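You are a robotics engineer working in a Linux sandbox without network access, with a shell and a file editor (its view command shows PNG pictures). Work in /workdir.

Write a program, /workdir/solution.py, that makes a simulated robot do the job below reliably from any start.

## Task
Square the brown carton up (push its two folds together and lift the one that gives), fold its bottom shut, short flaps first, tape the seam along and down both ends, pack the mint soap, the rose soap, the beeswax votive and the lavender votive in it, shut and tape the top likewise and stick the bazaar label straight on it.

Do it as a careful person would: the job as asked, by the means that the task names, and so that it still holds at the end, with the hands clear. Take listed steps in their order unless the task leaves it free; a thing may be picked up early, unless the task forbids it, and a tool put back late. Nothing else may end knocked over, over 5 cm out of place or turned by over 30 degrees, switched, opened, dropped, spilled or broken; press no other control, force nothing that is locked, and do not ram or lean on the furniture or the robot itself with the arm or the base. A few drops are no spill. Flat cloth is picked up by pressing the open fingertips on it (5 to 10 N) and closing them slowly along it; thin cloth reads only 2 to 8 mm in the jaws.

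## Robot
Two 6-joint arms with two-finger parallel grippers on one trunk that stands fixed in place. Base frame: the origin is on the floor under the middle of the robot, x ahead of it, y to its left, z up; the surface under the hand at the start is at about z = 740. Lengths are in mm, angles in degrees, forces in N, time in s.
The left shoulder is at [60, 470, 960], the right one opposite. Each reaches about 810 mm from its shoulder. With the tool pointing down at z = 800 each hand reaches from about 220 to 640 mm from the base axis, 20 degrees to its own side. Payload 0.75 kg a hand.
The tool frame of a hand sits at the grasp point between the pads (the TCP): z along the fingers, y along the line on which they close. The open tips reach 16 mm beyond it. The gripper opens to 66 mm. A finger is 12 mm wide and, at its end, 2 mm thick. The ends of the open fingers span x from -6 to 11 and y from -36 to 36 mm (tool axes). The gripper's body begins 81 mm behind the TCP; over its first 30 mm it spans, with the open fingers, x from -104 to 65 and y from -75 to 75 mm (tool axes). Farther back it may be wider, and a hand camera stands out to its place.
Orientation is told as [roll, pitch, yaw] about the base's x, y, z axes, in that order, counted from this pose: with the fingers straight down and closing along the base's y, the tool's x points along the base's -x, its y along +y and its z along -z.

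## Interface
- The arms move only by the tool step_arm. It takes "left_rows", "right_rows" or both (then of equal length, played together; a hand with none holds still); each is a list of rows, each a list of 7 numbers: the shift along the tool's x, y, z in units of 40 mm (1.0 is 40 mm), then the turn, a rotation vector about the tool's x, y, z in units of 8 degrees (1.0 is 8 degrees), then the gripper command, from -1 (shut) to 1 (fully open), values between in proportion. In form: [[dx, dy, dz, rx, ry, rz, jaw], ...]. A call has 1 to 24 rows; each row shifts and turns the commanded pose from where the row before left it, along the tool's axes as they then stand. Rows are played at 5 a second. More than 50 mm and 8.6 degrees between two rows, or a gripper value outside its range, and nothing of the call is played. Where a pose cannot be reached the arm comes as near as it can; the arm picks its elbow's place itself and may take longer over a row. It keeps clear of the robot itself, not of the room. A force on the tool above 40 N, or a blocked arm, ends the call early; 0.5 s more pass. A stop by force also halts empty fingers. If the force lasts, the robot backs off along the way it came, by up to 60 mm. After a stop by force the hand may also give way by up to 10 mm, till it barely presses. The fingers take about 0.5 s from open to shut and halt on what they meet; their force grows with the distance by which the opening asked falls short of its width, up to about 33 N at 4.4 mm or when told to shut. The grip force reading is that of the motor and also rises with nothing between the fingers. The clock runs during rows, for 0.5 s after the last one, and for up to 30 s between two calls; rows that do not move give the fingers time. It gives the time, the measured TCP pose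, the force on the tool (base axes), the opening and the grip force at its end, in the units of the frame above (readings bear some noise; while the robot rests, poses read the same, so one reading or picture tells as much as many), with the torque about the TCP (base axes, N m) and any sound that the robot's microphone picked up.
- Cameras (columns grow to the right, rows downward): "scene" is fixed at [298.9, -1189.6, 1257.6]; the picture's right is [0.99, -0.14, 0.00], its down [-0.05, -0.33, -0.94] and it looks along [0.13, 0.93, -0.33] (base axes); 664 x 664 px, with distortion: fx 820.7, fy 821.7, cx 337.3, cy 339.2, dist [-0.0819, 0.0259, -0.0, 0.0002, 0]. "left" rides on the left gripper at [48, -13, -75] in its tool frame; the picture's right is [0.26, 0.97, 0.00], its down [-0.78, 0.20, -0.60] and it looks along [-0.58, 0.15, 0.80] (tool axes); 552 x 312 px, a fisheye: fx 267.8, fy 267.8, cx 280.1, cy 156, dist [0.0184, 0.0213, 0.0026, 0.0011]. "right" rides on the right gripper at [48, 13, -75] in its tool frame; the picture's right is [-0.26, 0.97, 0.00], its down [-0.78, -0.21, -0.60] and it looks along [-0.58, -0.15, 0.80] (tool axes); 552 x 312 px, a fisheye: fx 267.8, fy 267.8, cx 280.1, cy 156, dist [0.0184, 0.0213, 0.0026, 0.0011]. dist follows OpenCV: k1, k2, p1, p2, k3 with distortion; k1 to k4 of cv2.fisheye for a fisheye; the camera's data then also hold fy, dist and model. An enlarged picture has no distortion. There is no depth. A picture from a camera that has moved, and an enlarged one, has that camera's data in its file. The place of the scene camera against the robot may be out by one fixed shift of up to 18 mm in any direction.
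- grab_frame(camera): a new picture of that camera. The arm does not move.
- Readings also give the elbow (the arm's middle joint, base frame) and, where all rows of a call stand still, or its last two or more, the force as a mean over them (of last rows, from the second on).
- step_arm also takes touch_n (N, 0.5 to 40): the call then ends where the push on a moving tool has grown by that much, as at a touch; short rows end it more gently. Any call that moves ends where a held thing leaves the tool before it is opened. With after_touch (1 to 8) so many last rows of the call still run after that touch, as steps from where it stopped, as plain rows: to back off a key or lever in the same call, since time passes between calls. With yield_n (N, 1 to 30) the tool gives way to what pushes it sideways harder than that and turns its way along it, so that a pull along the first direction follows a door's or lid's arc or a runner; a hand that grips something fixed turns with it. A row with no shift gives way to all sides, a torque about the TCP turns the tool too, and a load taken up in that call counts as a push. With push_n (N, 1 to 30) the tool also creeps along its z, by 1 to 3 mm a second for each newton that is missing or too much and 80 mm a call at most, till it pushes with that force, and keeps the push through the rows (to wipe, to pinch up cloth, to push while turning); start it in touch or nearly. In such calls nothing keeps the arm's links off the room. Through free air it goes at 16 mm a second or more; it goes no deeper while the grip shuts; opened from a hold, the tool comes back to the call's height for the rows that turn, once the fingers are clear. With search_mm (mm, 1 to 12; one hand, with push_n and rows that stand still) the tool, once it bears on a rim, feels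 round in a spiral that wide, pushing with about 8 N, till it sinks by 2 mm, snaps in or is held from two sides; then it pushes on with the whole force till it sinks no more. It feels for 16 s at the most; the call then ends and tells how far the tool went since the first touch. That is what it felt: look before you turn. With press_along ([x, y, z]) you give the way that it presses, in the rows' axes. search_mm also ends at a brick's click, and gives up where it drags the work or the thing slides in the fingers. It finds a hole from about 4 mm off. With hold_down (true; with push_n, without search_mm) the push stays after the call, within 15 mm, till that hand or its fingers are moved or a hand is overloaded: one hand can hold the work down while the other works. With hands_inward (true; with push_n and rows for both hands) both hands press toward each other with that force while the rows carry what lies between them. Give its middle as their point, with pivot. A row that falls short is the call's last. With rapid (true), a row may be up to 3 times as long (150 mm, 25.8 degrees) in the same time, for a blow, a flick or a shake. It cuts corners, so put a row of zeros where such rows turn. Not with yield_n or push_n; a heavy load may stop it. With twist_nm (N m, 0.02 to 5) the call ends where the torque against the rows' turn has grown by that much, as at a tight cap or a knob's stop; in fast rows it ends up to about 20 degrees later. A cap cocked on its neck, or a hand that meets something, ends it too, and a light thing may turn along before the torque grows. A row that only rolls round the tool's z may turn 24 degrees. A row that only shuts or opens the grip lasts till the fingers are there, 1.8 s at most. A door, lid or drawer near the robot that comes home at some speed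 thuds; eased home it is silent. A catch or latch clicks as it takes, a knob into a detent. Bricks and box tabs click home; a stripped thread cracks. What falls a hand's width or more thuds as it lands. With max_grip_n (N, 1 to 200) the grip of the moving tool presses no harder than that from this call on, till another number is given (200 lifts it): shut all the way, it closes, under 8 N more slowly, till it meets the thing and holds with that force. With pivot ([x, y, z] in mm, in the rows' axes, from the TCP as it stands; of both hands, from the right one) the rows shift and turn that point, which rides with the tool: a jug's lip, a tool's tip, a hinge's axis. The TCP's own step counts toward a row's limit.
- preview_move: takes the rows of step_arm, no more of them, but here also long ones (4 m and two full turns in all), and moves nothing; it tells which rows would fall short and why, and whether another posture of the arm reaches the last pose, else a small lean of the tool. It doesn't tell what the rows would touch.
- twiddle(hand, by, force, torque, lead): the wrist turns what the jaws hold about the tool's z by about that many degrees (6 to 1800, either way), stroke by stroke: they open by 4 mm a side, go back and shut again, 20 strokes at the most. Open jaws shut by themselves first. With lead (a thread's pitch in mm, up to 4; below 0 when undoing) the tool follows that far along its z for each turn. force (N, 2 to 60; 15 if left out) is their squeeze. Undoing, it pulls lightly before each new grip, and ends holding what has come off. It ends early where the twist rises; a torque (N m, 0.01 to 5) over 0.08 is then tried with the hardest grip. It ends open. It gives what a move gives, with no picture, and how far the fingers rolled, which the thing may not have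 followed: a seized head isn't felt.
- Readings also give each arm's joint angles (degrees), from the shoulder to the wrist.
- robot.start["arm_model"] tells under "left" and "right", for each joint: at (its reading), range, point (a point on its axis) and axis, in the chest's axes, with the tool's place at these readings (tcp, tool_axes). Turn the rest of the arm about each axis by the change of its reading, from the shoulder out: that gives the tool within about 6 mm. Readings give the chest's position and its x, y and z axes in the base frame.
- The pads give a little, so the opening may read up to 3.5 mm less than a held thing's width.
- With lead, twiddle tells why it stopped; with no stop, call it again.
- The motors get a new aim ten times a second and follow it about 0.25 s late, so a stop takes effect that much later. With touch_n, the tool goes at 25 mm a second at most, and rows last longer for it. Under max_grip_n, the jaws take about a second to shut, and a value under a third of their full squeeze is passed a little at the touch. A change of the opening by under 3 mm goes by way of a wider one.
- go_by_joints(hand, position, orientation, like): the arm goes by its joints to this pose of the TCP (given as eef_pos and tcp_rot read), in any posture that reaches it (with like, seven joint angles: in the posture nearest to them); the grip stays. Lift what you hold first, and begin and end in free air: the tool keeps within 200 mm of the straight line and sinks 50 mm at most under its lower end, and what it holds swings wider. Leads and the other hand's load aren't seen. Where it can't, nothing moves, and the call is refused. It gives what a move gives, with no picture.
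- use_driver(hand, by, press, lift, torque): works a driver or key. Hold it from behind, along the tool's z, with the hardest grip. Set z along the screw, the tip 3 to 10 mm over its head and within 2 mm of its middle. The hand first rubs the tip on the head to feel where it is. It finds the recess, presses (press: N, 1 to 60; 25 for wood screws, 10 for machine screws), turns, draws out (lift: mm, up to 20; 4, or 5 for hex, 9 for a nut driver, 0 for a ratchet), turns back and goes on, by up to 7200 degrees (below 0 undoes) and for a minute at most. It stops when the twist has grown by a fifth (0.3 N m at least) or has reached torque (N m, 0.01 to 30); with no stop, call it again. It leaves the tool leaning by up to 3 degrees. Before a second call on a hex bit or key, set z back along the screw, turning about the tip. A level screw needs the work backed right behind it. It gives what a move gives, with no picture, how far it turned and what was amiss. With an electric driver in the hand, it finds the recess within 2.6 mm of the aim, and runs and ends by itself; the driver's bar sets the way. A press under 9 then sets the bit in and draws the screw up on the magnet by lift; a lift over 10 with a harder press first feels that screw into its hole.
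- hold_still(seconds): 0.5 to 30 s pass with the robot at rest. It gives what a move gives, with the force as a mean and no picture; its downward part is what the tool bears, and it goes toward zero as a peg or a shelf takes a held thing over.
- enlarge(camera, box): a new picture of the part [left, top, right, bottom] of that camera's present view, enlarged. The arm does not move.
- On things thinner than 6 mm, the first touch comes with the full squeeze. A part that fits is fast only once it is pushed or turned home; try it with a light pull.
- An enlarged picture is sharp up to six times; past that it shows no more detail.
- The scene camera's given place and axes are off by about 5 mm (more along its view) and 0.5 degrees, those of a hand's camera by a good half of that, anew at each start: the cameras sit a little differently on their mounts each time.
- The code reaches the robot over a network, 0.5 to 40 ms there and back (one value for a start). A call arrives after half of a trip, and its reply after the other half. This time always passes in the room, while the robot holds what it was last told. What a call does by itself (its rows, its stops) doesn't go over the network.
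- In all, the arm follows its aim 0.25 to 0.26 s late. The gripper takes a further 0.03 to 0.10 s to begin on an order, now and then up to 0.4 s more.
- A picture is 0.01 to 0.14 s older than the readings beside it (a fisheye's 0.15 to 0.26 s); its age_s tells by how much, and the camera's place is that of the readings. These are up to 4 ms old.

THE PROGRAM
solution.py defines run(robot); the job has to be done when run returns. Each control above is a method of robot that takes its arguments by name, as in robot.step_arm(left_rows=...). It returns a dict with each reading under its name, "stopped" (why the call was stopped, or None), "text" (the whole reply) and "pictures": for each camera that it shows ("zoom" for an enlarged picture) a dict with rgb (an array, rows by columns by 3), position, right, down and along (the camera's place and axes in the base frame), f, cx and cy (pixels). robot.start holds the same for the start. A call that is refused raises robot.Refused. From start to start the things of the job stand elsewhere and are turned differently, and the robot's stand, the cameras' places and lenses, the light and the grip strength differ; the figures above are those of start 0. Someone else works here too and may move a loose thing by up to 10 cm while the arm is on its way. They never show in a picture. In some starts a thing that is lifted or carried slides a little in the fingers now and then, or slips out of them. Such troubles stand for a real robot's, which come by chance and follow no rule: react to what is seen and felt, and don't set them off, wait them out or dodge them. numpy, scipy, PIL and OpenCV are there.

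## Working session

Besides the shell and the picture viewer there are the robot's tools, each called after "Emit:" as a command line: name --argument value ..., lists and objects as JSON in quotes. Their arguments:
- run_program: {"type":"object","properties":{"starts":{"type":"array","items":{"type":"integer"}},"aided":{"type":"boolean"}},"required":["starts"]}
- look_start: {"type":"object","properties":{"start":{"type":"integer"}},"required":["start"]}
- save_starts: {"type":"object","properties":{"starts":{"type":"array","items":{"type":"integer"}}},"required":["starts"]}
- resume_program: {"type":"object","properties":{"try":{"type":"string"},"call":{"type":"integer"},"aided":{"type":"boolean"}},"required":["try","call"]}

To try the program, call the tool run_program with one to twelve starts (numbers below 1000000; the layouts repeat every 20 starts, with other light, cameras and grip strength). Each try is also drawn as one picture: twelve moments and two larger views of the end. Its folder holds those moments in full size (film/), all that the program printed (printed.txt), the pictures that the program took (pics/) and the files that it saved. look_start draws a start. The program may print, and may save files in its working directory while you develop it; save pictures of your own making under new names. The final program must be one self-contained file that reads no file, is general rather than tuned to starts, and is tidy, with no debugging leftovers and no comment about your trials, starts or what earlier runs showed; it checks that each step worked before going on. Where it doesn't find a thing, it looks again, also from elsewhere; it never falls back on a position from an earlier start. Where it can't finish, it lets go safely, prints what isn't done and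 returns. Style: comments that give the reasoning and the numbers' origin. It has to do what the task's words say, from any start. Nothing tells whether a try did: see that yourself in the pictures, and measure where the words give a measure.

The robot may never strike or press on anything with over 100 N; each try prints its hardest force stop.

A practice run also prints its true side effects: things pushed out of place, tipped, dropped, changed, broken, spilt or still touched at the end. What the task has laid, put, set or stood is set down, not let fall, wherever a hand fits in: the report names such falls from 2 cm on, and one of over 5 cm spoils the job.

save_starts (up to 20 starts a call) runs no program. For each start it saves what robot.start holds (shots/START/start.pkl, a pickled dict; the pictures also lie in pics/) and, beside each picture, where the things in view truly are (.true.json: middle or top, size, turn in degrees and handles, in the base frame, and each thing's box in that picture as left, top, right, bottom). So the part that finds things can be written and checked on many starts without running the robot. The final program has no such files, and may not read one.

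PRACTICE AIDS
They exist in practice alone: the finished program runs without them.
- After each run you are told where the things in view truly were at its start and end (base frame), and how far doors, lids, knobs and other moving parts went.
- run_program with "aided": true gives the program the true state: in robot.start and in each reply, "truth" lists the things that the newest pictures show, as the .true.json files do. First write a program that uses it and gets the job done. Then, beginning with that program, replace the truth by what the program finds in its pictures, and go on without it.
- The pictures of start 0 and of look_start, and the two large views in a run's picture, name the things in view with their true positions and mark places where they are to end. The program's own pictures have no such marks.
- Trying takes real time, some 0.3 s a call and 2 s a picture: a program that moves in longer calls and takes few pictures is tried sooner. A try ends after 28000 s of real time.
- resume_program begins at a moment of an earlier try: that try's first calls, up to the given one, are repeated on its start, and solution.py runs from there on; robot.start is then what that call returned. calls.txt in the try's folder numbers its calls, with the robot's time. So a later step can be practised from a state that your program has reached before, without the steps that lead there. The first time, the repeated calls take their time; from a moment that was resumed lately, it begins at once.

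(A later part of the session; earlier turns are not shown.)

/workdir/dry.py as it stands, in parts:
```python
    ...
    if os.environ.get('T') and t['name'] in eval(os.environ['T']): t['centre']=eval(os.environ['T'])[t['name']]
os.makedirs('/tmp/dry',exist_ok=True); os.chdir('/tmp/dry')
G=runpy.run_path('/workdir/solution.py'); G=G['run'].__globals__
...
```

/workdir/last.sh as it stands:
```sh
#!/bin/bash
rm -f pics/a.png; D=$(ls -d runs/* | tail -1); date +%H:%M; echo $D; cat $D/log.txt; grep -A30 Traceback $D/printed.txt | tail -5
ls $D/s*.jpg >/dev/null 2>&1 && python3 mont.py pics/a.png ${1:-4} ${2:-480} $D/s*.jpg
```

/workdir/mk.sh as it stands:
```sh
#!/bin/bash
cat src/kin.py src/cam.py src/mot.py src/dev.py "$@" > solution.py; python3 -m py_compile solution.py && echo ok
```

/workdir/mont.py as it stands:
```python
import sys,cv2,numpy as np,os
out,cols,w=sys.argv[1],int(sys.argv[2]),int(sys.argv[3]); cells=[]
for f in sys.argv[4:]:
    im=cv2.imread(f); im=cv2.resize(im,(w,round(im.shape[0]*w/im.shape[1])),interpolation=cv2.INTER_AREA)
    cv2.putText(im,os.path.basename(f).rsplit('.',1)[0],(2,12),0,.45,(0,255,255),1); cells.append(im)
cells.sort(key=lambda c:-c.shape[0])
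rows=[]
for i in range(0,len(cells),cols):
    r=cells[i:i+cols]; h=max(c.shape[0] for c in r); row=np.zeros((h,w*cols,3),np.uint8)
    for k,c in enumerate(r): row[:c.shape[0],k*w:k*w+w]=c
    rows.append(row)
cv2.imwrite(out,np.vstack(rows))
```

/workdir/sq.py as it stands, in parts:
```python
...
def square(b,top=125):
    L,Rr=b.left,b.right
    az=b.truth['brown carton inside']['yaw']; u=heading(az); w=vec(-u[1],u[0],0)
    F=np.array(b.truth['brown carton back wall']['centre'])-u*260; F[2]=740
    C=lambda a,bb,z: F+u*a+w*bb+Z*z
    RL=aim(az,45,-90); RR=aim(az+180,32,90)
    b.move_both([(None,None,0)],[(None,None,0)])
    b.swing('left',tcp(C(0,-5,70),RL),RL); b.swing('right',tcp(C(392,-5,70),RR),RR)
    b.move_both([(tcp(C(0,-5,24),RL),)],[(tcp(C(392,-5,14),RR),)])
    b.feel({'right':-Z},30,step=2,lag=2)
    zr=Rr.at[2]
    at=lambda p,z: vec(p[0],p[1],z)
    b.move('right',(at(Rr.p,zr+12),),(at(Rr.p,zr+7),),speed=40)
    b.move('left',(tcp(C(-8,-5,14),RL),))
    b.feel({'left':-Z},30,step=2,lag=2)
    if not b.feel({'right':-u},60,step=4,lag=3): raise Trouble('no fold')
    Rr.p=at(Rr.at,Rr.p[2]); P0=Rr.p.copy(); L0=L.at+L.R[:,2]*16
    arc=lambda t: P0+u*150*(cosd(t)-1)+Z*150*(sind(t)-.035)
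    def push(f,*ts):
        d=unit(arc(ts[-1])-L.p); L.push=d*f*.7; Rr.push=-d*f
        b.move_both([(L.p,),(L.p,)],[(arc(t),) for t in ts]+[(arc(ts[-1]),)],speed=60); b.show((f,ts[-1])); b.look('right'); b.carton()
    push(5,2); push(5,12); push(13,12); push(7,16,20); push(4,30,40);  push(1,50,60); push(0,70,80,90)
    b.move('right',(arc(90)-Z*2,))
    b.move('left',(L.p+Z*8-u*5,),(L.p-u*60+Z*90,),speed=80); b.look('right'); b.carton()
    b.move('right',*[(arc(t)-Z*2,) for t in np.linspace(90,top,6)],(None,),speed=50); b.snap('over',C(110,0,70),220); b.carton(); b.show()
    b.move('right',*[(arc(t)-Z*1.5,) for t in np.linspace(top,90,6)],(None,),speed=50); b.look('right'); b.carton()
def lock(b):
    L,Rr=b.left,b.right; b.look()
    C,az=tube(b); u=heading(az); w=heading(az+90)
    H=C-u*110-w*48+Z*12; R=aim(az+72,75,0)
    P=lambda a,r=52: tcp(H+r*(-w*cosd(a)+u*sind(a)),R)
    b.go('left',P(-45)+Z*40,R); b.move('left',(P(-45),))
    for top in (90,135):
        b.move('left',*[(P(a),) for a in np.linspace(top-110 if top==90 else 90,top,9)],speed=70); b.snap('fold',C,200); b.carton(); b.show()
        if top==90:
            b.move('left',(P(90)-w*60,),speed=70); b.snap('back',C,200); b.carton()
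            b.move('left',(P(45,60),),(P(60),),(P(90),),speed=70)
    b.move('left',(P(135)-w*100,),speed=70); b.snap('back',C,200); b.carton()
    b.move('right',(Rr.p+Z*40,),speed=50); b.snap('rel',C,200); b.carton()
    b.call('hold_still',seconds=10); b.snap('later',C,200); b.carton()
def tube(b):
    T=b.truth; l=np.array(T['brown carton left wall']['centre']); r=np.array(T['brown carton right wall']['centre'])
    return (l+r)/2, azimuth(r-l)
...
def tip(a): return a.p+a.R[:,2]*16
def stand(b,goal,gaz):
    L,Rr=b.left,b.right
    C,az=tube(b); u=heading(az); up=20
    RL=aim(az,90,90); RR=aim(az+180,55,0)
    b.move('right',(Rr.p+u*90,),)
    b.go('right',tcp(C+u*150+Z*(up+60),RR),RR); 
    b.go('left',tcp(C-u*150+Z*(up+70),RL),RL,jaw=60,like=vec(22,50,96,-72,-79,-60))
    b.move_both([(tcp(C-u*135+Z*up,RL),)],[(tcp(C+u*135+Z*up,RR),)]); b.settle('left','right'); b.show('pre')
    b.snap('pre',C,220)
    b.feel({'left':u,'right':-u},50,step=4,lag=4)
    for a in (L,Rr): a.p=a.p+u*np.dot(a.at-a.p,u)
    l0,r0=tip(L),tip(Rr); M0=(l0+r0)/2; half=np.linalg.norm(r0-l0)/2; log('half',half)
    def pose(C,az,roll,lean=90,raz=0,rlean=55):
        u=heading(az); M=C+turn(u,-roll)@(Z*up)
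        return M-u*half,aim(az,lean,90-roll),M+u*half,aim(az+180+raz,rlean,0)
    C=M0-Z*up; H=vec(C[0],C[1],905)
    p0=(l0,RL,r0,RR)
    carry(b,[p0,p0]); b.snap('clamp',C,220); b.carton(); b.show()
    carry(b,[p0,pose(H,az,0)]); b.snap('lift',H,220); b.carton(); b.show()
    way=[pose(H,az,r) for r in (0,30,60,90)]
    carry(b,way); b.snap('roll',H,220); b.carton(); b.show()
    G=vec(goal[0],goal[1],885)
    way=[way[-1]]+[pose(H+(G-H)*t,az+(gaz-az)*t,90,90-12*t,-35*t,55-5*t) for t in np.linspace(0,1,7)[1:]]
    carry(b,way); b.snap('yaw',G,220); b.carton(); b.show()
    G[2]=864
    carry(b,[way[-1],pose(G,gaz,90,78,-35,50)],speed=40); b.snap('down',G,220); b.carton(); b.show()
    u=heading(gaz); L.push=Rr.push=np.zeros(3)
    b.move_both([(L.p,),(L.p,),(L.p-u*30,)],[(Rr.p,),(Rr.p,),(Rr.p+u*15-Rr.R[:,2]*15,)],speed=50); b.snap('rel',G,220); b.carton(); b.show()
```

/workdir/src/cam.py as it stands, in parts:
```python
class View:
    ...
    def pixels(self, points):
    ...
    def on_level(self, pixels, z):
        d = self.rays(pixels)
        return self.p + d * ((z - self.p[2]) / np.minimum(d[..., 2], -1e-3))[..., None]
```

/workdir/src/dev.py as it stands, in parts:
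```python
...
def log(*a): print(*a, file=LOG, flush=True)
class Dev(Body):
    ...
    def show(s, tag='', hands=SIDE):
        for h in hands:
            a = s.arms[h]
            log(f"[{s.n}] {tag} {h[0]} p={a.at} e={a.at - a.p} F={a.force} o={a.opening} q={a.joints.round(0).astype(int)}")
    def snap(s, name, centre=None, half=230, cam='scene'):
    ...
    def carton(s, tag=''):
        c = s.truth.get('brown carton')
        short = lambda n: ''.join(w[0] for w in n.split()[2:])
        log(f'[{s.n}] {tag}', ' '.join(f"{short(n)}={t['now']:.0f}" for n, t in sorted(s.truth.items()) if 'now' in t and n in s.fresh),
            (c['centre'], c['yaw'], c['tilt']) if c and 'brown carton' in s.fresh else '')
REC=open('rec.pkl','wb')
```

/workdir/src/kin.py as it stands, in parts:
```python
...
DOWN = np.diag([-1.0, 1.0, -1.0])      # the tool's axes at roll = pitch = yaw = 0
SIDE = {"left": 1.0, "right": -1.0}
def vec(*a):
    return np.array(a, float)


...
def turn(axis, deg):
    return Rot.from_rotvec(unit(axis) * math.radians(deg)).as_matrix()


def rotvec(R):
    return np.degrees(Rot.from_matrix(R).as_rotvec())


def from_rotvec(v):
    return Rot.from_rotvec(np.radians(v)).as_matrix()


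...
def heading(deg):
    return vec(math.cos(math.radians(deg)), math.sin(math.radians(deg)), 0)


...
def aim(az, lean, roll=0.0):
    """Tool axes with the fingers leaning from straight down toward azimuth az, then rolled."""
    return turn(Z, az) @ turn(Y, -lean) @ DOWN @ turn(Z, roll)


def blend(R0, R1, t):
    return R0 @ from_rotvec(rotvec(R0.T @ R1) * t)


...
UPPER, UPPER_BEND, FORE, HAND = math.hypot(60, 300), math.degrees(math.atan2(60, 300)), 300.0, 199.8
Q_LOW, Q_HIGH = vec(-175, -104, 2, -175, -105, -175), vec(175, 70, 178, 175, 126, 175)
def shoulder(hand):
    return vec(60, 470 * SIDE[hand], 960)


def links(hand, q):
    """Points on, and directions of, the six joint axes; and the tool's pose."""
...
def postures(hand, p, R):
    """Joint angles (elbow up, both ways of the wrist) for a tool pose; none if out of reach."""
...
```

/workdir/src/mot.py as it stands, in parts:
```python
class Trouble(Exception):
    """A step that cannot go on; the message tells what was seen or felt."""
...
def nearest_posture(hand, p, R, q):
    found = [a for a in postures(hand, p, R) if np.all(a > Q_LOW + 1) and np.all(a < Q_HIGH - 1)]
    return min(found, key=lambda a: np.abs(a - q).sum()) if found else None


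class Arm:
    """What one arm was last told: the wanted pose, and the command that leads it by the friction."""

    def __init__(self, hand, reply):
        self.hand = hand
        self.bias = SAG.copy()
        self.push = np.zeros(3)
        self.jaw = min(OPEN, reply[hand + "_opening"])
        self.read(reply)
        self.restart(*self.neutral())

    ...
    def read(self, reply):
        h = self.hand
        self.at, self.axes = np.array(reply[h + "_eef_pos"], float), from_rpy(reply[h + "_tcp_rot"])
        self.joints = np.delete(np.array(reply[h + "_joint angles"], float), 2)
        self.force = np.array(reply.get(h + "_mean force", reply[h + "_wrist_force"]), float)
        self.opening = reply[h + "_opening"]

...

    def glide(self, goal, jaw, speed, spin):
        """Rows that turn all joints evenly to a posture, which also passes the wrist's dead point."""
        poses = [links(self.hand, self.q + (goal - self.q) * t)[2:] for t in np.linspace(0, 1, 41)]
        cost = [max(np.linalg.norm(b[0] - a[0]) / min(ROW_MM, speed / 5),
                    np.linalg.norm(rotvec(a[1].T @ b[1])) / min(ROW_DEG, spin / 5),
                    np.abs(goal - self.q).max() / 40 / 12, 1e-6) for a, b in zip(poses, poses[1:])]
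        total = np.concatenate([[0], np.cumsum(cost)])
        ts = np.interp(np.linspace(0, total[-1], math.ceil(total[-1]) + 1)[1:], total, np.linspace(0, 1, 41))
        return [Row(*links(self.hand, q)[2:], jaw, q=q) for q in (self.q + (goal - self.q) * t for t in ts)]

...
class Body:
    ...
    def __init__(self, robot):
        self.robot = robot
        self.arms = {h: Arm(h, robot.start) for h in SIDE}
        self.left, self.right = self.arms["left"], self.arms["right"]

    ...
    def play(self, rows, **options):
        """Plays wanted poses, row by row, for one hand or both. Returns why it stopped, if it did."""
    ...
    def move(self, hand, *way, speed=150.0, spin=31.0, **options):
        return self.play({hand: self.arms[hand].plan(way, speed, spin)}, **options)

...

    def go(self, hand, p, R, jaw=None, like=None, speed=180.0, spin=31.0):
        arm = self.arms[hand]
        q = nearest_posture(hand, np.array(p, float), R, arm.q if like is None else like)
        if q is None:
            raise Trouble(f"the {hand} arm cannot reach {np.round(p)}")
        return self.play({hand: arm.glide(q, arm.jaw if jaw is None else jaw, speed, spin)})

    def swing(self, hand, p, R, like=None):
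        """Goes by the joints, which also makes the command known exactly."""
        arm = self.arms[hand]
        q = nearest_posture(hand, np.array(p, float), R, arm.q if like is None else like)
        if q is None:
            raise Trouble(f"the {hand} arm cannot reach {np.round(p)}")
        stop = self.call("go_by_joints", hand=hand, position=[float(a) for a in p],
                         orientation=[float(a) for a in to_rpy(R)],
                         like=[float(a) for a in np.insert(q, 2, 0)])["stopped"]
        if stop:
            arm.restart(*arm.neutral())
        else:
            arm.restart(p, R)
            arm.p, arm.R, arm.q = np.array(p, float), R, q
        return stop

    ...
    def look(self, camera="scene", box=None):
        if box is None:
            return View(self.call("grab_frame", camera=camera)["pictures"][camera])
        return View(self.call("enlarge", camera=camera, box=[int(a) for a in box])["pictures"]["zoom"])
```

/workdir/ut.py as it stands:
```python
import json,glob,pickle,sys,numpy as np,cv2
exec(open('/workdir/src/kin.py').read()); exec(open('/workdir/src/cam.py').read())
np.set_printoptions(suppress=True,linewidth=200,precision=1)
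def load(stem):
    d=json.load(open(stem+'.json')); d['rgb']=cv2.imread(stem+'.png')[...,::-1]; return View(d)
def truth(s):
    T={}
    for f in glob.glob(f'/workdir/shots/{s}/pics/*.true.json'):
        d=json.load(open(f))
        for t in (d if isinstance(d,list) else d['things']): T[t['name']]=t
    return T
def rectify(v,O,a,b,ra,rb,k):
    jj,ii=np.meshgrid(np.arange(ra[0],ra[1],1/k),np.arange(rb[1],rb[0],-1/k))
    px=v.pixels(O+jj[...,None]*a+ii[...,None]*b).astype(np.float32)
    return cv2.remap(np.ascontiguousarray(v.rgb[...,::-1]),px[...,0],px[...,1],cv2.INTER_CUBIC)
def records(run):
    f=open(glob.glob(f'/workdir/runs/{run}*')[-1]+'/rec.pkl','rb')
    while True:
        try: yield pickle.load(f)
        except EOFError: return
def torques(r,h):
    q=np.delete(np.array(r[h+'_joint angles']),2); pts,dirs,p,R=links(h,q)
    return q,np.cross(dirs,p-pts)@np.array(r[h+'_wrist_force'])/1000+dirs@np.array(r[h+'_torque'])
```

View /workdir/pics/a.png

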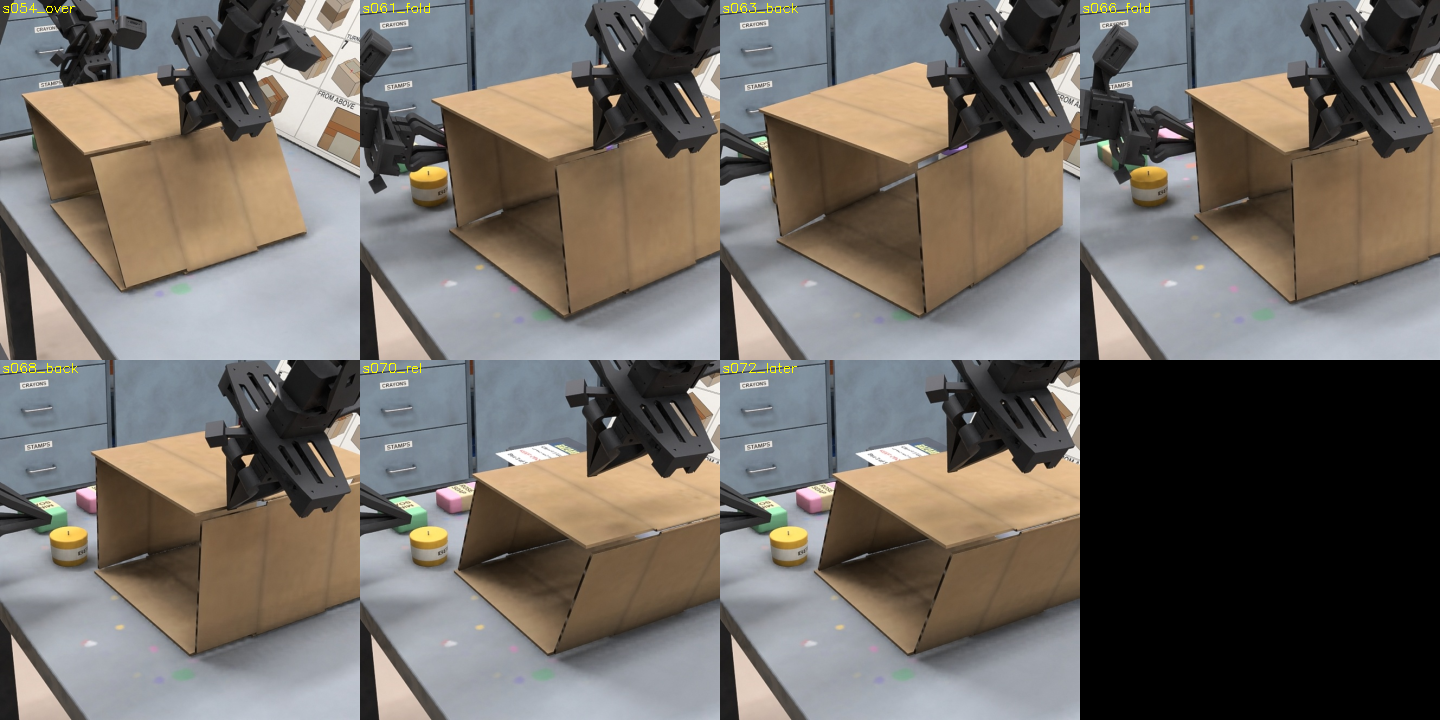

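```bash
cd /workdir
python3 - <<'E'
from ut import *
v=load('start0/pics/000_scene')
for z in (820,833,845): print(z,v.on_level(np.array([[168,247.],[100,555],[130,420]]),z).round())
s=open('sq.py').read()
a=s.index("def lock(b)"); c=s.index("def tube")
s=s[:a]+s[c:]
s=s.replace("(None,),speed=50); b.look('right'); b.carton()","(arc(90)+Z*40,),speed=50); b.snap('rel',C(110,0,70),220); b.carton()")
s=s[:s.index("def stand(")]+'''def part(b,n): return np.array(b.truth['brown carton '+n]['centre'],float)
def stand(b,goal,gaz):
    L,Rr=b.left,b.right; b.look()
    az=b.truth['brown carton']['yaw']; u=heading(az); w=heading(az+90)
    P=part(b,'back bottom flap'); R=aim(az+90,85,90)
    b.move('left',(L.p+Z*100+Y*60,))
    b.go('right',P-w*70+Z*100,R,jaw=60); b.move('right',(P-w*70,),(P,),speed=100); b.snap('pre',P,220)
    b.move('right',(None,None,0),(None,),(None,)); b.show('pinch',['right']); b.snap('pinch',P,220); b.carton()
    H=vec(P[0]+30,P[1],1025)
    b.move('right',(P+Z*50,),speed=80); b.snap('lift',P,260); b.carton()
    b.move('right',(P+(H-P)*.8,aim(az+90,55,90)),(H,aim(az+90,-5,90)),speed=100); b.snap('hang',H-Z*100,260); b.carton()
    G=vec(*goal,1000)+heading(gaz+90)*75; Rg=aim(gaz+90,-5,90)
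    b.move('right',(G,Rg),speed=100); b.snap('over',G-Z*100,260); b.carton()
    G[2]=956; b.move('right',(G,),speed=40); b.snap('down',G-Z*100,260); b.carton(); b.show('down',['right'])
    b.move('right',(None,None,40),(None,),(G+Z*70,)); b.snap('stands',G-Z*100,260); b.carton()
    for n in ('left wall','right wall','front wall','back wall'):
        if 'brown carton '+n in b.truth: log(n,part(b,n))
'''
open('sq.py','w').write(s)
E
cat > exp.py <<'E'
def run(robot):
    b=Dev(robot); square(b,145); stand(b,(410,-90),-25)
E
./mk.sh sq.py exp.py;  T="{'brown carton back bottom flap':[372,-40,895]}" python3 dry.py 13 2>&1 | tail -2; grep -a " p=" /tmp/dry/log.txt | tail -3 | cut -c1-150
```

```text
820 [[ 161.  734.  820.]
 [ 169. -526.  820.]
 [ 168. -230.  820.]]
833 [[ 165.  677.  833.]
 [ 173. -546.  833.]
 [ 172. -259.  833.]]
845 [[ 168.  624.  845.]
 [ 176. -564.  845.]
 [ 175. -285.  845.]]
ok
    raise Trouble(f"the {self.hand} arm cannot reach {np.round(p)} that way")
<run_path>.Trouble: the right arm cannot reach [ 401.  -40. 1020.] that way
[28]  l p=[453.9 140.9 843.5] e=[-1.1  1.6  3.2] F=[ 0.4 -0.1 -0.3] o=0.0 q=[ 25  32  99  63  46 -19]
[28]  r p=[456.5 -35.  831.3] e=[ 0.3  1.6 -3.9] F=[-0.1 -0.3  1.6] o=0.0 q=[40 43 74 34 46 20]
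[36] pinch r p=[373.3 -38.8 891.2] e=[ 1.3  1.2 -3.8] F=[-0.1 -0.3  1.6] o=0.0 q=[ 75  43  96  82 -76  49]
```

```bash
cd /workdir; python3 - <<'E'
s=open('src/mot.py').read()
s=s.replace('''class Arm:''','''def between(poses, mm=40.0, deg=8.0):
    """The poses with others filled in along the straight legs."""
    out = [poses[0]]
    for (p0, R0), (p1, R1) in zip(poses, poses[1:]):
        n = math.ceil(max(np.linalg.norm(p1 - p0) / mm, np.linalg.norm(rotvec(R0.T @ R1)) / deg, 0.1))
        out += [(p0 + (p1 - p0) * k / n, blend(R0, R1, k / n)) for k in range(1, n + 1)]
    return out


def best_posture(hand, poses):
    """(strain, first posture) of the easier way of the wrist through the poses; strain is inf if neither does."""
    best, dense = (math.inf, None), between(poses)
    for first in postures(hand, *dense[0]):
        q, strain = first, 0.0
        for p, R in dense:
            new = min(postures(hand, p, R), key=lambda a: np.abs(a - q).sum(), default=None)
            if new is None or np.abs(new - q).max() > 40 or np.any((new < Q_LOW + 4) | (new > Q_HIGH - 4)):
                break
            q = new
            # A stretched elbow and a straight wrist are where the arm follows worst.
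            strain = max(strain, (45 - q[2]) / 15, (28 - abs(q[4])) / 15, 0.2 * (q[4] < 0))
        else:
            best = min(best, (strain, first), key=lambda a: a[0])
    return best


class Arm:''',1)
open('src/mot.py','w').write(s)
s=open('sq.py').read()
s=s[:s.index("def stand(")]+'''def stand(b,goal,gaz):
    L,Rr=b.left,b.right; b.look()
    az=b.truth['brown carton']['yaw']; u=heading(az); w=heading(az+90)
    P=part(b,'back bottom flap')
    H=vec(P[0]+20,min(P[1],-130),1025); G=vec(*goal,1000)+heading(gaz+90)*75
    def way(roll): return [(P-w*70+Z*100,aim(az+90,85,roll)),(P-w*70,aim(az+90,85,roll)),(P,aim(az+90,85,roll)),(P+Z*50,aim(az+90,85,roll)),(P+(H-P)*.8,aim(az+90,55,roll)),(H,aim(az+90,-5,roll)),(G,aim(gaz+90,-5,roll)),(G-Z*44,aim(gaz+90,-5,roll))]
    opts=[(*best_posture('right',way(r)),r) for r in (90,-90)]; log(opts)
    _,q,roll=min(opts,key=lambda a:a[0]); W=way(roll)
    b.move('left',(L.p+Z*100+Y*60,))
    b.go('right',*W[0],jaw=60,like=q); b.move('right',W[1],W[2],speed=100); b.snap('pre',P,220)
    b.move('right',(None,None,0),(None,),(None,)); b.show('pinch',['right']); b.snap('pinch',P,220); b.carton()
    b.move('right',W[3],speed=80); b.snap('lift',P,260); b.carton()
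    b.move('right',W[4],W[5],speed=100); b.snap('hang',H-Z*100,260); b.carton()
    b.move('right',W[6],speed=100); b.snap('over',G-Z*100,260); b.carton()
    b.move('right',W[7],speed=40); b.snap('down',G-Z*100,260); b.carton(); b.show('down',['right'])
    b.move('right',(None,None,40),(None,),(G+Z*40,)); b.snap('stands',G-Z*100,260); b.carton()
    for n in ('left wall','right wall','front wall','back wall'):
        if 'brown carton '+n in b.truth: log(n,part(b,n))
'''
open('sq.py','w').write(s)
E
cat > exp.py <<'E'
def run(robot):
    b=Dev(robot); square(b,145); stand(b,(410,-90),155)
E
./mk.sh sq.py exp.py; sed -i "s/^os.makedirs/st['truth'].append(dict(name='brown carton',centre=[0,0,0],yaw=-90,tilt=0))\nos.makedirs/" dry.py;  T="{'brown carton back bottom flap':[372,-40,895]}" python3 dry.py 13 2>&1 | tail -2; grep -a " p=\|array" /tmp/dry/log.txt | tail -3 | cut -c1-190
```

```text
ok
dry ok 47 calls 56 s
[(inf, None, 90), (0.0, array([ 84.3,  28.2,  99.5, -89.5,  82.4,  37.4]), -90)]
[36] pinch r p=[373.3 -38.8 891.2] e=[ 1.3  1.2 -3.8] F=[-0.1 -0.3  1.6] o=0.0 q=[ 75  43  96 -98  76  49]
[45] down r p=[ 376.8 -158.3  949.1] e=[-1.5 -0.3 -6.9] F=[-0.1 -0.3  1.6] o=0.0 q=[44 16 89  2 70 68]
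```

Emit:
run_program --starts '[13]' --aided true

```text
start 13: the program ran to its end; ended at 75 s after 73 calls; force stops 0; side effects: none; picture: runs/030_start13/film.png
truly, at the start (base frame, mm): brown carton middle [460.0, -50.0, 742.0], turned -90.0 degrees; mint soap middle [413.0, 246.0, 753.0], turned -174.0 degrees; brown carton inside top [415.0, -50.0, 818.0], turned -90.0 degrees; rose soap middle [516.0, 263.0, 753.0], turned -86.0 degrees; beeswax votive middle [401.0, 97.0, 758.0], turned 82.0 degrees; lavender votive middle [643.0, 102.0, 758.0], turned 173.0 degrees; bazaar label middle [625.0, 220.0, 815.0], turned -90.0 degrees; brown carton front bottom flap middle [371.0, -50.0, 742.0], turned to 0.0 degrees (shut 90.0, open 0.0); brown carton left bottom flap middle [375.0, -15.0, 748.0], turned to 0.0 degrees (shut 90.0, open 0.0); brown carton back bottom flap middle [371.0, -200.0, 751.0], turned to 0.0 degrees (shut 90.0, open 0.0); brown carton left wall middle [460.0, -15.0, 748.0], turned to 2.0 degrees (shut 90.0, open 0.0); brown carton back wall middle [460.0, -200.0, 751.0], turned to 178.0 degrees (shut 90.0, open 0.0); brown carton right bottom flap middle [375.0, -235.0, 744.0], turned to -0.0 degrees (shut 90.0, open 0.0); label feeder middle [651.0, 220.0, 777.0], turned -90.0 degrees; brown carton right wall middle [460.0, -235.0, 744.0], turned to 2.0 degrees (shut 90.0, open 0.0); brown carton left top flap middle [545.0, -15.0, 748.0], turned to 0.0 degrees (shut 90.0, open 0.0)
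truly, at the end (base frame, mm): brown carton middle [504.0, 4.0, 742.0], turned -96.0 degrees; mint soap middle [413.0, 246.0, 753.0], turned -174.0 degrees; brown carton inside top [460.0, 8.0, 818.0], turned -96.0 degrees; rose soap middle [516.0, 263.0, 753.0], turned -86.0 degrees; beeswax votive middle [402.0, 148.0, 758.0], turned 75.0 degrees; lavender votive middle [657.0, 112.0, 758.0], turned 172.0 degrees; bazaar label middle [625.0, 220.0, 815.0], turned -90.0 degrees; brown carton left bottom flap middle [426.0, 78.0, 804.0], turned to 0.0 degrees (shut 90.0, open 0.0); brown carton back bottom flap middle [407.0, -78.0, 863.0], turned to 1.4 degrees (shut 90.0, open 0.0); brown carton left wall middle [511.0, 69.0, 804.0], turned to 52.3 degrees (shut 90.0, open 0.0); brown carton back wall middle [495.0, -87.0, 864.0], turned to 127.7 degrees (shut 90.0, open 0.0); brown carton right bottom flap middle [404.0, -144.0, 802.0], turned to -0.2 degrees (shut 90.0, open 0.0); brown carton left top flap middle [595.0, 61.0, 804.0], turned to 0.0 degrees (shut 90.0, open 0.0); label feeder middle [651.0, 220.0, 777.0], turned -90.0 degrees; brown carton right wall middle [488.0, -153.0, 802.0], turned to 52.3 degrees (shut 90.0, open 0.0); brown carton back top flap middle [583.0, -96.0, 864.0], turned to 0.0 degrees (shut 90.0, open 0.0)
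truly, parts that move: brown carton front bottom flap turns from 90 (shut) to 0 (open) degrees: 0 at the start, 0 to 1.3 on the way, 1.3 at the end; brown carton left bottom flap turns from 90 (shut) to 0 (open) degrees: 0 at the start, 0 to 0 on the way, 0 at the end; brown carton back bottom flap turns from 90 (shut) to 0 (open) degrees: 0 at the start, 0 to 3 on the way, 1.4 at the end; brown carton left wall turns from 90 (shut) to 0 (open) degrees: 2 at the start, 2 to 135 on the way, 52.3 at the end; brown carton back wall turns from 90 (shut) to 0 (open) degrees: 178 at the start, 45 to 178 on the way, 127.7 at the end; brown carton right bottom flap turns from 90 (shut) to 0 (open) degrees: -0 at the start, -0.3 to -0 on the way, -0.2 at the end; brown carton right wall turns from 90 (shut) to 0 (open) degrees: 2 at the start, 2 to 135 on the way, 52.3 at the end; brown carton left top flap turns from 90 (shut) to 0 (open) degrees: 0 at the start, 0 to 0 on the way, 0 at the end
```

```bash
cd /workdir; ./last.sh 5 288 | cut -c1-150 | tail -n +27
```

```text
[52]  bbf=0 btf=0 bw=91 lbf=0 ltf=0 lw=89 rbf=-0 rtf=-0 rw=89 ([462.0, -37.0, 742.0], -90.0, 0)
[54]  btf=0 bw=45 ftf=0 lbf=0 ltf=0 lw=135 rbf=-0 rtf=-0 rw=135 ([473.0, -36.0, 748.0], -91.0, 3)
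[54]  l p=[468.7 166.4 828.5] e=[13.7 27.1 -8.8] F=[ 5.5  8.7 -8.5] o=0.1 q=[ 22  34  99  62  46 -21]
[54]  r p=[492.5 -53.5 867.5] e=[ 35.  -20.6  30.5] F=[ -9.9 -19.6  25.2] o=0.2 q=[36 41 72 33 48 20]
[56]  bbf=0 btf=0 bw=97 lbf=0 ltf=0 lw=83 rbf=-0 rtf=-0 rw=83 ([467.0, -50.0, 742.0], -89.0, 0)
[(inf, None, 90), (0.0, array([ 82.8,  23.8, 107.8, -91.7,  80.6,  41.3]), -90)]
[62] pinch r p=[379.9 -66.6 892.6] e=[ 0.9  1.4 -1.4] F=[-2.8 -6.9  3.6] o=0.1 q=[  73   40  103 -101   75   54]
[63]  bbf=1 btf=0 bw=128 fbf=1 lbf=0 ltf=0 lw=52 rbf=-0 rtf=-0 rw=52 ([504.0, 4.0, 742.0], -96.0, 0)
[65]  bbf=1 btf=0 bw=128 fbf=1 lbf=0 ltf=0 lw=52 rbf=-0 rtf=-0 rw=52 ([504.0, 4.0, 742.0], -96.0, 0)
[67]  bbf=1 btf=0 bw=128 fbf=1 lbf=0 ltf=0 lw=52 rbf=-0 rw=52 ([504.0, 4.0, 742.0], -96.0, 0)
[69]  bbf=1 btf=0 bw=128 lbf=0 ltf=0 lw=52 rbf=-0 rtf=-0 rw=52 ([504.0, 4.0, 742.0], -96.0, 0)
[71]  bbf=1 btf=0 bw=128 lbf=0 ltf=0 lw=52 rbf=-0 rtf=-0 rw=52 ([504.0, 4.0, 742.0], -96.0, 0)
[71] down r p=[ 379.8 -157.8  955.4] e=[ 1.5  0.2 -0.6] F=[0.5 1.6 3. ] o=0.1 q=[44 16 89  2 70 68]
[73]  bbf=1 btf=0 bw=128 fbf=1 lbf=0 ltf=0 lw=52 rbf=-0 rw=52 ([504.0, 4.0, 742.0], -96.0, 0)
left wall [511.  69. 804.]
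right wall [ 488. -153.  802.]
back wall [495. -87. 864.]
```

View /workdir/pics/a.png

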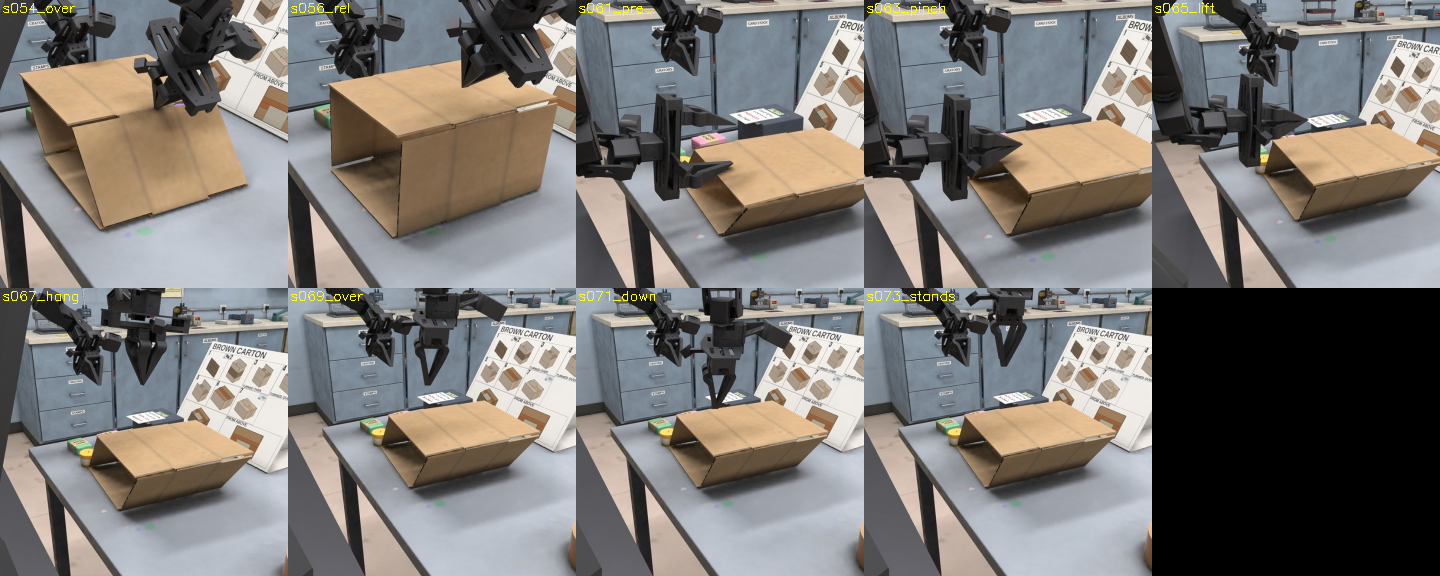

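```bash
cd /workdir; cat > src/room.py <<'E'


Box = namedtuple("Box", "p R half")
TABLE_Z = 740.0


def block(centre, yaw, size):
    return Box(np.array(centre, float), turn(Z, yaw), np.array(size, float) / 2)


def hand_balls(hand, jaw):
    """Balls (x, y, z, radius) in the tool's frame that cover the hand."""
    balls = [(48, -13 * SIDE[hand], -75, 18), (-55, 0, -125, 22), (-92, 10, -112, 27), (-92, -10, -112, 27),
             (0, 0, -130, 35), (0, 0, -165, 33), (0, 0, -200, 38)]
    for s in (-1, 1):
        y = jaw / 2
        balls += [(2, s * (y + 1), 10, 6), (2, s * (y + 4), -6, 11), (0, s * (y + 5), -72, 16)]
        for x in (-1, 1):
            balls += [(7 * x, s * (y + 10), -28, 12), (16 * x, s * (y + 13), -52, 14),
                      (18 * x, s * 20, -96, 18), (12 * x, s * 58, -96, 18)]
    return np.array(balls, float)


def spins(axis, deg):
    return Rot.from_rotvec(np.radians(deg)[:, None] * axis).as_matrix()


def arm_balls(hand, qs, carried):
    """Centres and radii of the balls round an arm and what it carries, for many postures at once."""
    qs, s = np.atleast_2d(qs), -SIDE[hand]
    R1 = spins(Z, s * qs[:, 0])
    elbow = shoulder(hand) + R1 @ spins(Y, qs[:, 1]) @ vec(60, 0, 300)
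    R3 = R1 @ spins(Y, qs[:, 1] + qs[:, 2] - 90)
    wrist = elbow + R3[:, :, 0] * FORE
    R = R3 @ spins(X, s * qs[:, 3]) @ spins(Y, qs[:, 4]) @ spins(X, s * qs[:, 5]) @ turn(Y, -90) @ DOWN
    on_hand = (wrist + R[:, :, 2] * HAND)[:, None] + carried[:, :3] @ R.transpose(0, 2, 1)
    on_arm = np.stack([elbow + (wrist - elbow) * t for t in np.arange(0, 0.9, 1 / 7)], 1)
    return np.concatenate([on_hand, on_arm], 1), np.concatenate([carried[:, 3], np.full(7, 36.0)])


def box_gaps(box, points):
    d = np.abs((points - box.p) @ box.R) - box.half
    return np.linalg.norm(np.maximum(d, 0), axis=-1) + np.minimum(d.max(-1), 0)


class Room(dict):
    """The things to keep clear of, as boxes by name."""

    def __init__(self):
        super().__init__(table=block((600, 0, TABLE_Z - 200), 0, (2000, 3000, 400)),
                         stand=block((-128, 0, 633), 0, (600, 1400, 400)))

    def gaps(self, hand, qs, carried, other=None, skip=()):
        """The least gap to each thing (and to the other arm's balls), for each posture."""
        points, radii = arm_balls(hand, qs, carried)
        found = {name: (box_gaps(box, points) - radii).min(1) for name, box in self.items()
                 if not name.startswith(tuple(skip))}
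        if other is not None:
            apart = np.linalg.norm(points[:, :, None] - other[0], axis=-1) - radii[:, None] - other[1]
            found["other arm"] = apart.min((1, 2))
        return found

    def route(self, hand, start, goal, carried, other, margin=28.0):
        """Postures to pass through from start to goal with that margin, which dwindles only near the ends."""
        weight = vec(1, 1, 0.8, 0.3, 0.45, 0.25)
        ends = np.array([start, goal])
        at_ends = np.array(list(self.gaps(hand, ends, carried, other).values()))
        end_points = arm_balls(hand, ends, carried)[0]

        def free(qs):
            gaps = np.array(list(self.gaps(hand, qs, carried, other).values()))
            away = np.linalg.norm(arm_balls(hand, qs, carried)[0][:, None] - end_points, axis=-1).max(-1)
            return np.all(gaps >= np.minimum(margin, (at_ends[:, None] - 3 + 0.15 * away).min(-1)), axis=0)

        def length(*qs):
            return sum(np.linalg.norm((b - a) * weight) for a, b in zip(qs, qs[1:]))

        def joined(a, b):
            return free(np.linspace(a, b, int(length(a, b) / 1.5) + 2)).all()

        if joined(start, goal):
            return [goal]
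        rng = np.random.default_rng(0)
        for spread in (10, 20, 35):
            vias = start + (goal - start) * rng.uniform(-0.1, 1.1, (300, 1)).clip(0, 1)
            vias = np.clip(vias + rng.normal(0, spread, (300, 6)), Q_LOW + 5, Q_HIGH - 5)
            vias = sorted(vias[free(vias)], key=lambda q: length(start, q, goal))[:80]
            firsts, lasts = [], []
            for q in vias:
                reached, leads_on = joined(start, q), joined(q, goal)
                if reached and leads_on:
                    return [q, goal]
                firsts += [q] * int(reached)
                lasts += [q] * int(leads_on)
            for a, b in sorted(((a, b) for a in firsts for b in lasts), key=lambda w: length(start, *w, goal))[:80]:
                if joined(a, b):
                    return [a, b, goal]
        return None
E
python3 - <<'E'
s=open('src/mot.py').read()
s=s.replace('''        self.push = np.zeros(3)
''','''        self.push = np.zeros(3)
        self.load = np.zeros((0, 4))
''',1)
s=s.replace('''    def glide(self, goal, jaw, speed, spin):
        """Rows that turn all joints evenly to a posture, which also passes the wrist's dead point."""
        poses = [links(self.hand, self.q + (goal - self.q) * t)[2:]''','''    def balls(self, jaw=None):
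        width = max(self.jaw, self.opening) if jaw is None else jaw
        return np.vstack([hand_balls(self.hand, width), self.load])

    def glide(self, start, goal, jaw, speed, spin):
        """Rows that turn all joints evenly to a posture, which also passes the wrist's dead point."""
        poses = [links(self.hand, start + (goal - start) * t)[2:]''')
s=s.replace("np.abs(goal - self.q).max() / 40","np.abs(goal - start).max() / 40").replace("(self.q + (goal - self.q) * t for t in ts)","(start + (goal - start) * t for t in ts)")
a=s.index("    def go(self"); c=s.index("    def swing")
s=s[:a]+'''    def other(self, hand):
        arm = self.left if hand == "right" else self.right
        points, radii = arm_balls(arm.hand, arm.q, arm.balls())
        return points[0], radii

    def go(self, hand, p, R, jaw=None, like=None, speed=180.0, spin=31.0):
        """Goes to a pose through free air, round what stands in the room."""
        arm = self.arms[hand]
        jaw = arm.jaw if jaw is None else jaw
        q = nearest_posture(hand, np.array(p, float), R, arm.q if like is None else like)
        way = q is not None and self.room.route(hand, arm.q, q, arm.balls(max(jaw, arm.opening)), self.other(hand))
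        if not way:
            raise Trouble(f"the {hand} arm finds no way to {np.round(p)}")
        legs = zip([arm.q] + way, way)
        return self.play({hand: [row for a, b in legs for row in arm.glide(a, b, jaw, speed, spin)]})

'''+s[c:]
s=s.replace('''        self.robot = robot
''','''        self.robot = robot
        self.room = Room()
''')
open('src/mot.py','w').write(s)
s=open('src/dev.py').read()
s=s.replace("REC=open",'''    def world(s, carton=True):
        """obstacles from the truth"""
        for n,t in s.truth.items():
            if 'size' in t and 'centre' in t and 'carton' not in n and 'gun' not in n: s.room[n]=block(t['centre'],t['yaw'],np.maximum(t['size'],4))
        if 'red tape gun' in s.truth and s.truth['red tape gun']['centre'][2]<790:
            t=s.truth['red tape gun']; s.room['gun']=block(t['centre'],t['yaw'],(307,125,58))
REC=open''')
open('src/dev.py','w').write(s)
s=open('sq.py').read()
s=s.replace("    b.move('left',(L.p+Z*100+Y*60,))\n","    b.world(); b.room['carton']=block((part(b,'back wall')+b.truth['brown carton']['centre'])/2,az,(250,251,157))\n    b.move('left',(L.p+Z*100+Y*60,))\n")
s=s.replace("top=125","top=134")
open('sq.py','w').write(s)
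E
sed -i 's/src\/cam.py/src\/cam.py src\/room.py/' mk.sh
cat > exp.py <<'E'
def run(robot):
    b=Dev(robot); square(b); stand(b,(410,-90),155)
E
./mk.sh sq.py exp.py; sed -i "s/centre=\[0,0,0\],yaw=-90/centre=[460,-40,742],yaw=-90/" dry.py;  time T="{'brown carton back bottom flap':[372,-40,895],'brown carton back wall':[460,-200,751]}" python3 dry.py 13 2>&1 | tail -2
cat > /tmp/ov.py <<'E'
import sys; sys.path.insert(0,'/workdir')
from ut import *
exec(open('/workdir/src/room.py').read())
import glob
recs=list(records('030')); ims=[]
zs=sorted(glob.glob('/workdir/runs/030_start13/pics/*_zoom.json')); k=0
for n,name,kw,r in recs:
    if 'left_eef_pos' in r: last=r
    if name=='enlarge':
        v=load(zs[k][:-5]); k+=1
        if n in(54,61,71):
            im=v.rgb[...,::-1].copy()
            for h in SIDE:
                P,rad=arm_balls(h,np.delete(last[h+'_joint angles'],2),hand_balls(h,last[h+'_opening']))
                for p,a in zip(P[0],rad): cv2.circle(im,tuple(v.pixels(p).astype(int)),int(a*v.f[0]/np.linalg.norm(p-v.p)),(0,255,0),1)
            ims.append(cv2.resize(im,(480,480),interpolation=cv2.INTER_AREA))
cv2.imwrite('/workdir/pics/a.png',np.hstack(ims))
E
python3 /tmp/ov.py
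```

```text
ok
dry ok 48 calls 57 s
real	0m1.516s
user	0m1.273s
sys	0m0.376s
```

View /workdir/pics/a.png

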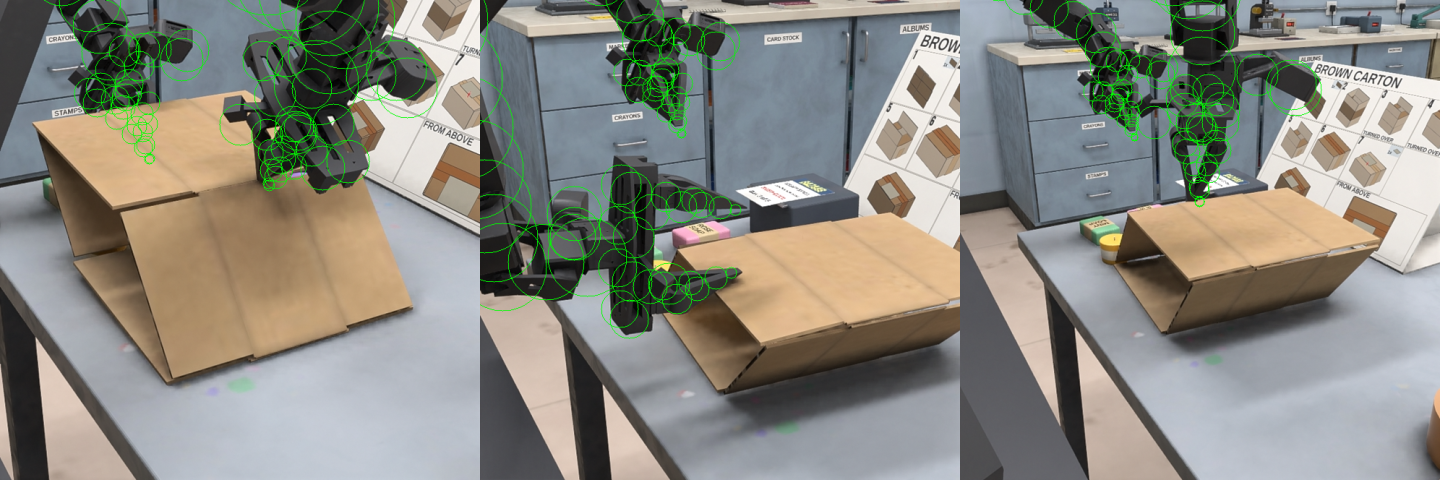

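Emit:
run_program --starts '[13]' --aided true

```text
start 13: the program ran to its end; ended at 76 s after 73 calls; force stops 0; side effects: none; picture: runs/031_start13/film.png
truly, at the start (base frame, mm): brown carton middle [460.0, -50.0, 742.0], turned -90.0 degrees; mint soap middle [413.0, 246.0, 753.0], turned -174.0 degrees; brown carton inside top [415.0, -50.0, 818.0], turned -90.0 degrees; rose soap middle [516.0, 263.0, 753.0], turned -86.0 degrees; beeswax votive middle [401.0, 97.0, 758.0], turned 82.0 degrees; lavender votive middle [643.0, 102.0, 758.0], turned 173.0 degrees; bazaar label middle [625.0, 220.0, 815.0], turned -90.0 degrees; brown carton front bottom flap middle [371.0, -50.0, 742.0], turned to 0.0 degrees (shut 90.0, open 0.0); brown carton left bottom flap middle [375.0, -15.0, 748.0], turned to 0.0 degrees (shut 90.0, open 0.0); brown carton back bottom flap middle [371.0, -200.0, 751.0], turned to 0.0 degrees (shut 90.0, open 0.0); brown carton left wall middle [460.0, -15.0, 748.0], turned to 2.0 degrees (shut 90.0, open 0.0); brown carton back wall middle [460.0, -200.0, 751.0], turned to 178.0 degrees (shut 90.0, open 0.0); brown carton right bottom flap middle [375.0, -235.0, 744.0], turned to -0.0 degrees (shut 90.0, open 0.0); label feeder middle [651.0, 220.0, 777.0], turned -90.0 degrees; brown carton right wall middle [460.0, -235.0, 744.0], turned to 2.0 degrees (shut 90.0, open 0.0); brown carton left top flap middle [545.0, -15.0, 748.0], turned to 0.0 degrees (shut 90.0, open 0.0)
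truly, at the end (base frame, mm): brown carton middle [477.0, -33.0, 866.0], turned 155.0 degrees; mint soap middle [413.0, 246.0, 753.0], turned -174.0 degrees; brown carton inside top [445.0, -102.0, 911.0], turned 155.0 degrees; rose soap middle [516.0, 263.0, 753.0], turned -86.0 degrees; beeswax votive middle [402.0, 119.0, 758.0], turned 81.0 degrees; bazaar label middle [625.0, 220.0, 815.0], turned -90.0 degrees; brown carton back bottom flap middle [389.0, -159.0, 955.0], turned to -1.4 degrees (shut 90.0, open 0.0); brown carton right bottom flap middle [332.0, -48.0, 951.0], turned to -0.0 degrees (shut 90.0, open 0.0); brown carton back wall middle [389.0, -158.0, 866.0], turned to 100.3 degrees (shut 90.0, open 0.0); brown carton left bottom flap middle [534.0, -143.0, 951.0], turned to 0.0 degrees (shut 90.0, open 0.0); brown carton front bottom flap middle [477.0, -33.0, 955.0], turned to 0.0 degrees (shut 90.0, open 0.0); brown carton right wall middle [332.0, -48.0, 866.0], turned to 79.7 degrees (shut 90.0, open 0.0); brown carton left wall middle [534.0, -143.0, 866.0], turned to 79.7 degrees (shut 90.0, open 0.0); label feeder middle [651.0, 220.0, 777.0], turned -90.0 degrees; brown carton back top flap middle [389.0, -158.0, 778.0], turned to 0.5 degrees (shut 90.0, open 0.0); brown carton right top flap middle [332.0, -48.0, 782.0], turned to -0.0 degrees (shut 90.0, open 0.0)
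truly, parts that move: brown carton front bottom flap turns from 90 (shut) to 0 (open) degrees: 0 at the start, 0 to 0 on the way, 0 at the end; brown carton left bottom flap turns from 90 (shut) to 0 (open) degrees: 0 at the start, 0 to 0 on the way, 0 at the end; brown carton back bottom flap turns from 90 (shut) to 0 (open) degrees: 0 at the start, -2.2 to 0.8 on the way, -1.4 at the end; brown carton left wall turns from 90 (shut) to 0 (open) degrees: 2 at the start, 2 to 135 on the way, 79.7 at the end; brown carton back wall turns from 90 (shut) to 0 (open) degrees: 178 at the start, 45 to 178 on the way, 100.3 at the end; brown carton right bottom flap turns from 90 (shut) to 0 (open) degrees: -0 at the start, -0 to -0 on the way, -0 at the end; brown carton right wall turns from 90 (shut) to 0 (open) degrees: 2 at the start, 2 to 135 on the way, 79.7 at the end; brown carton left top flap turns from 90 (shut) to 0 (open) degrees: 0 at the start, 0 to 0 on the way, 0 at the end
```

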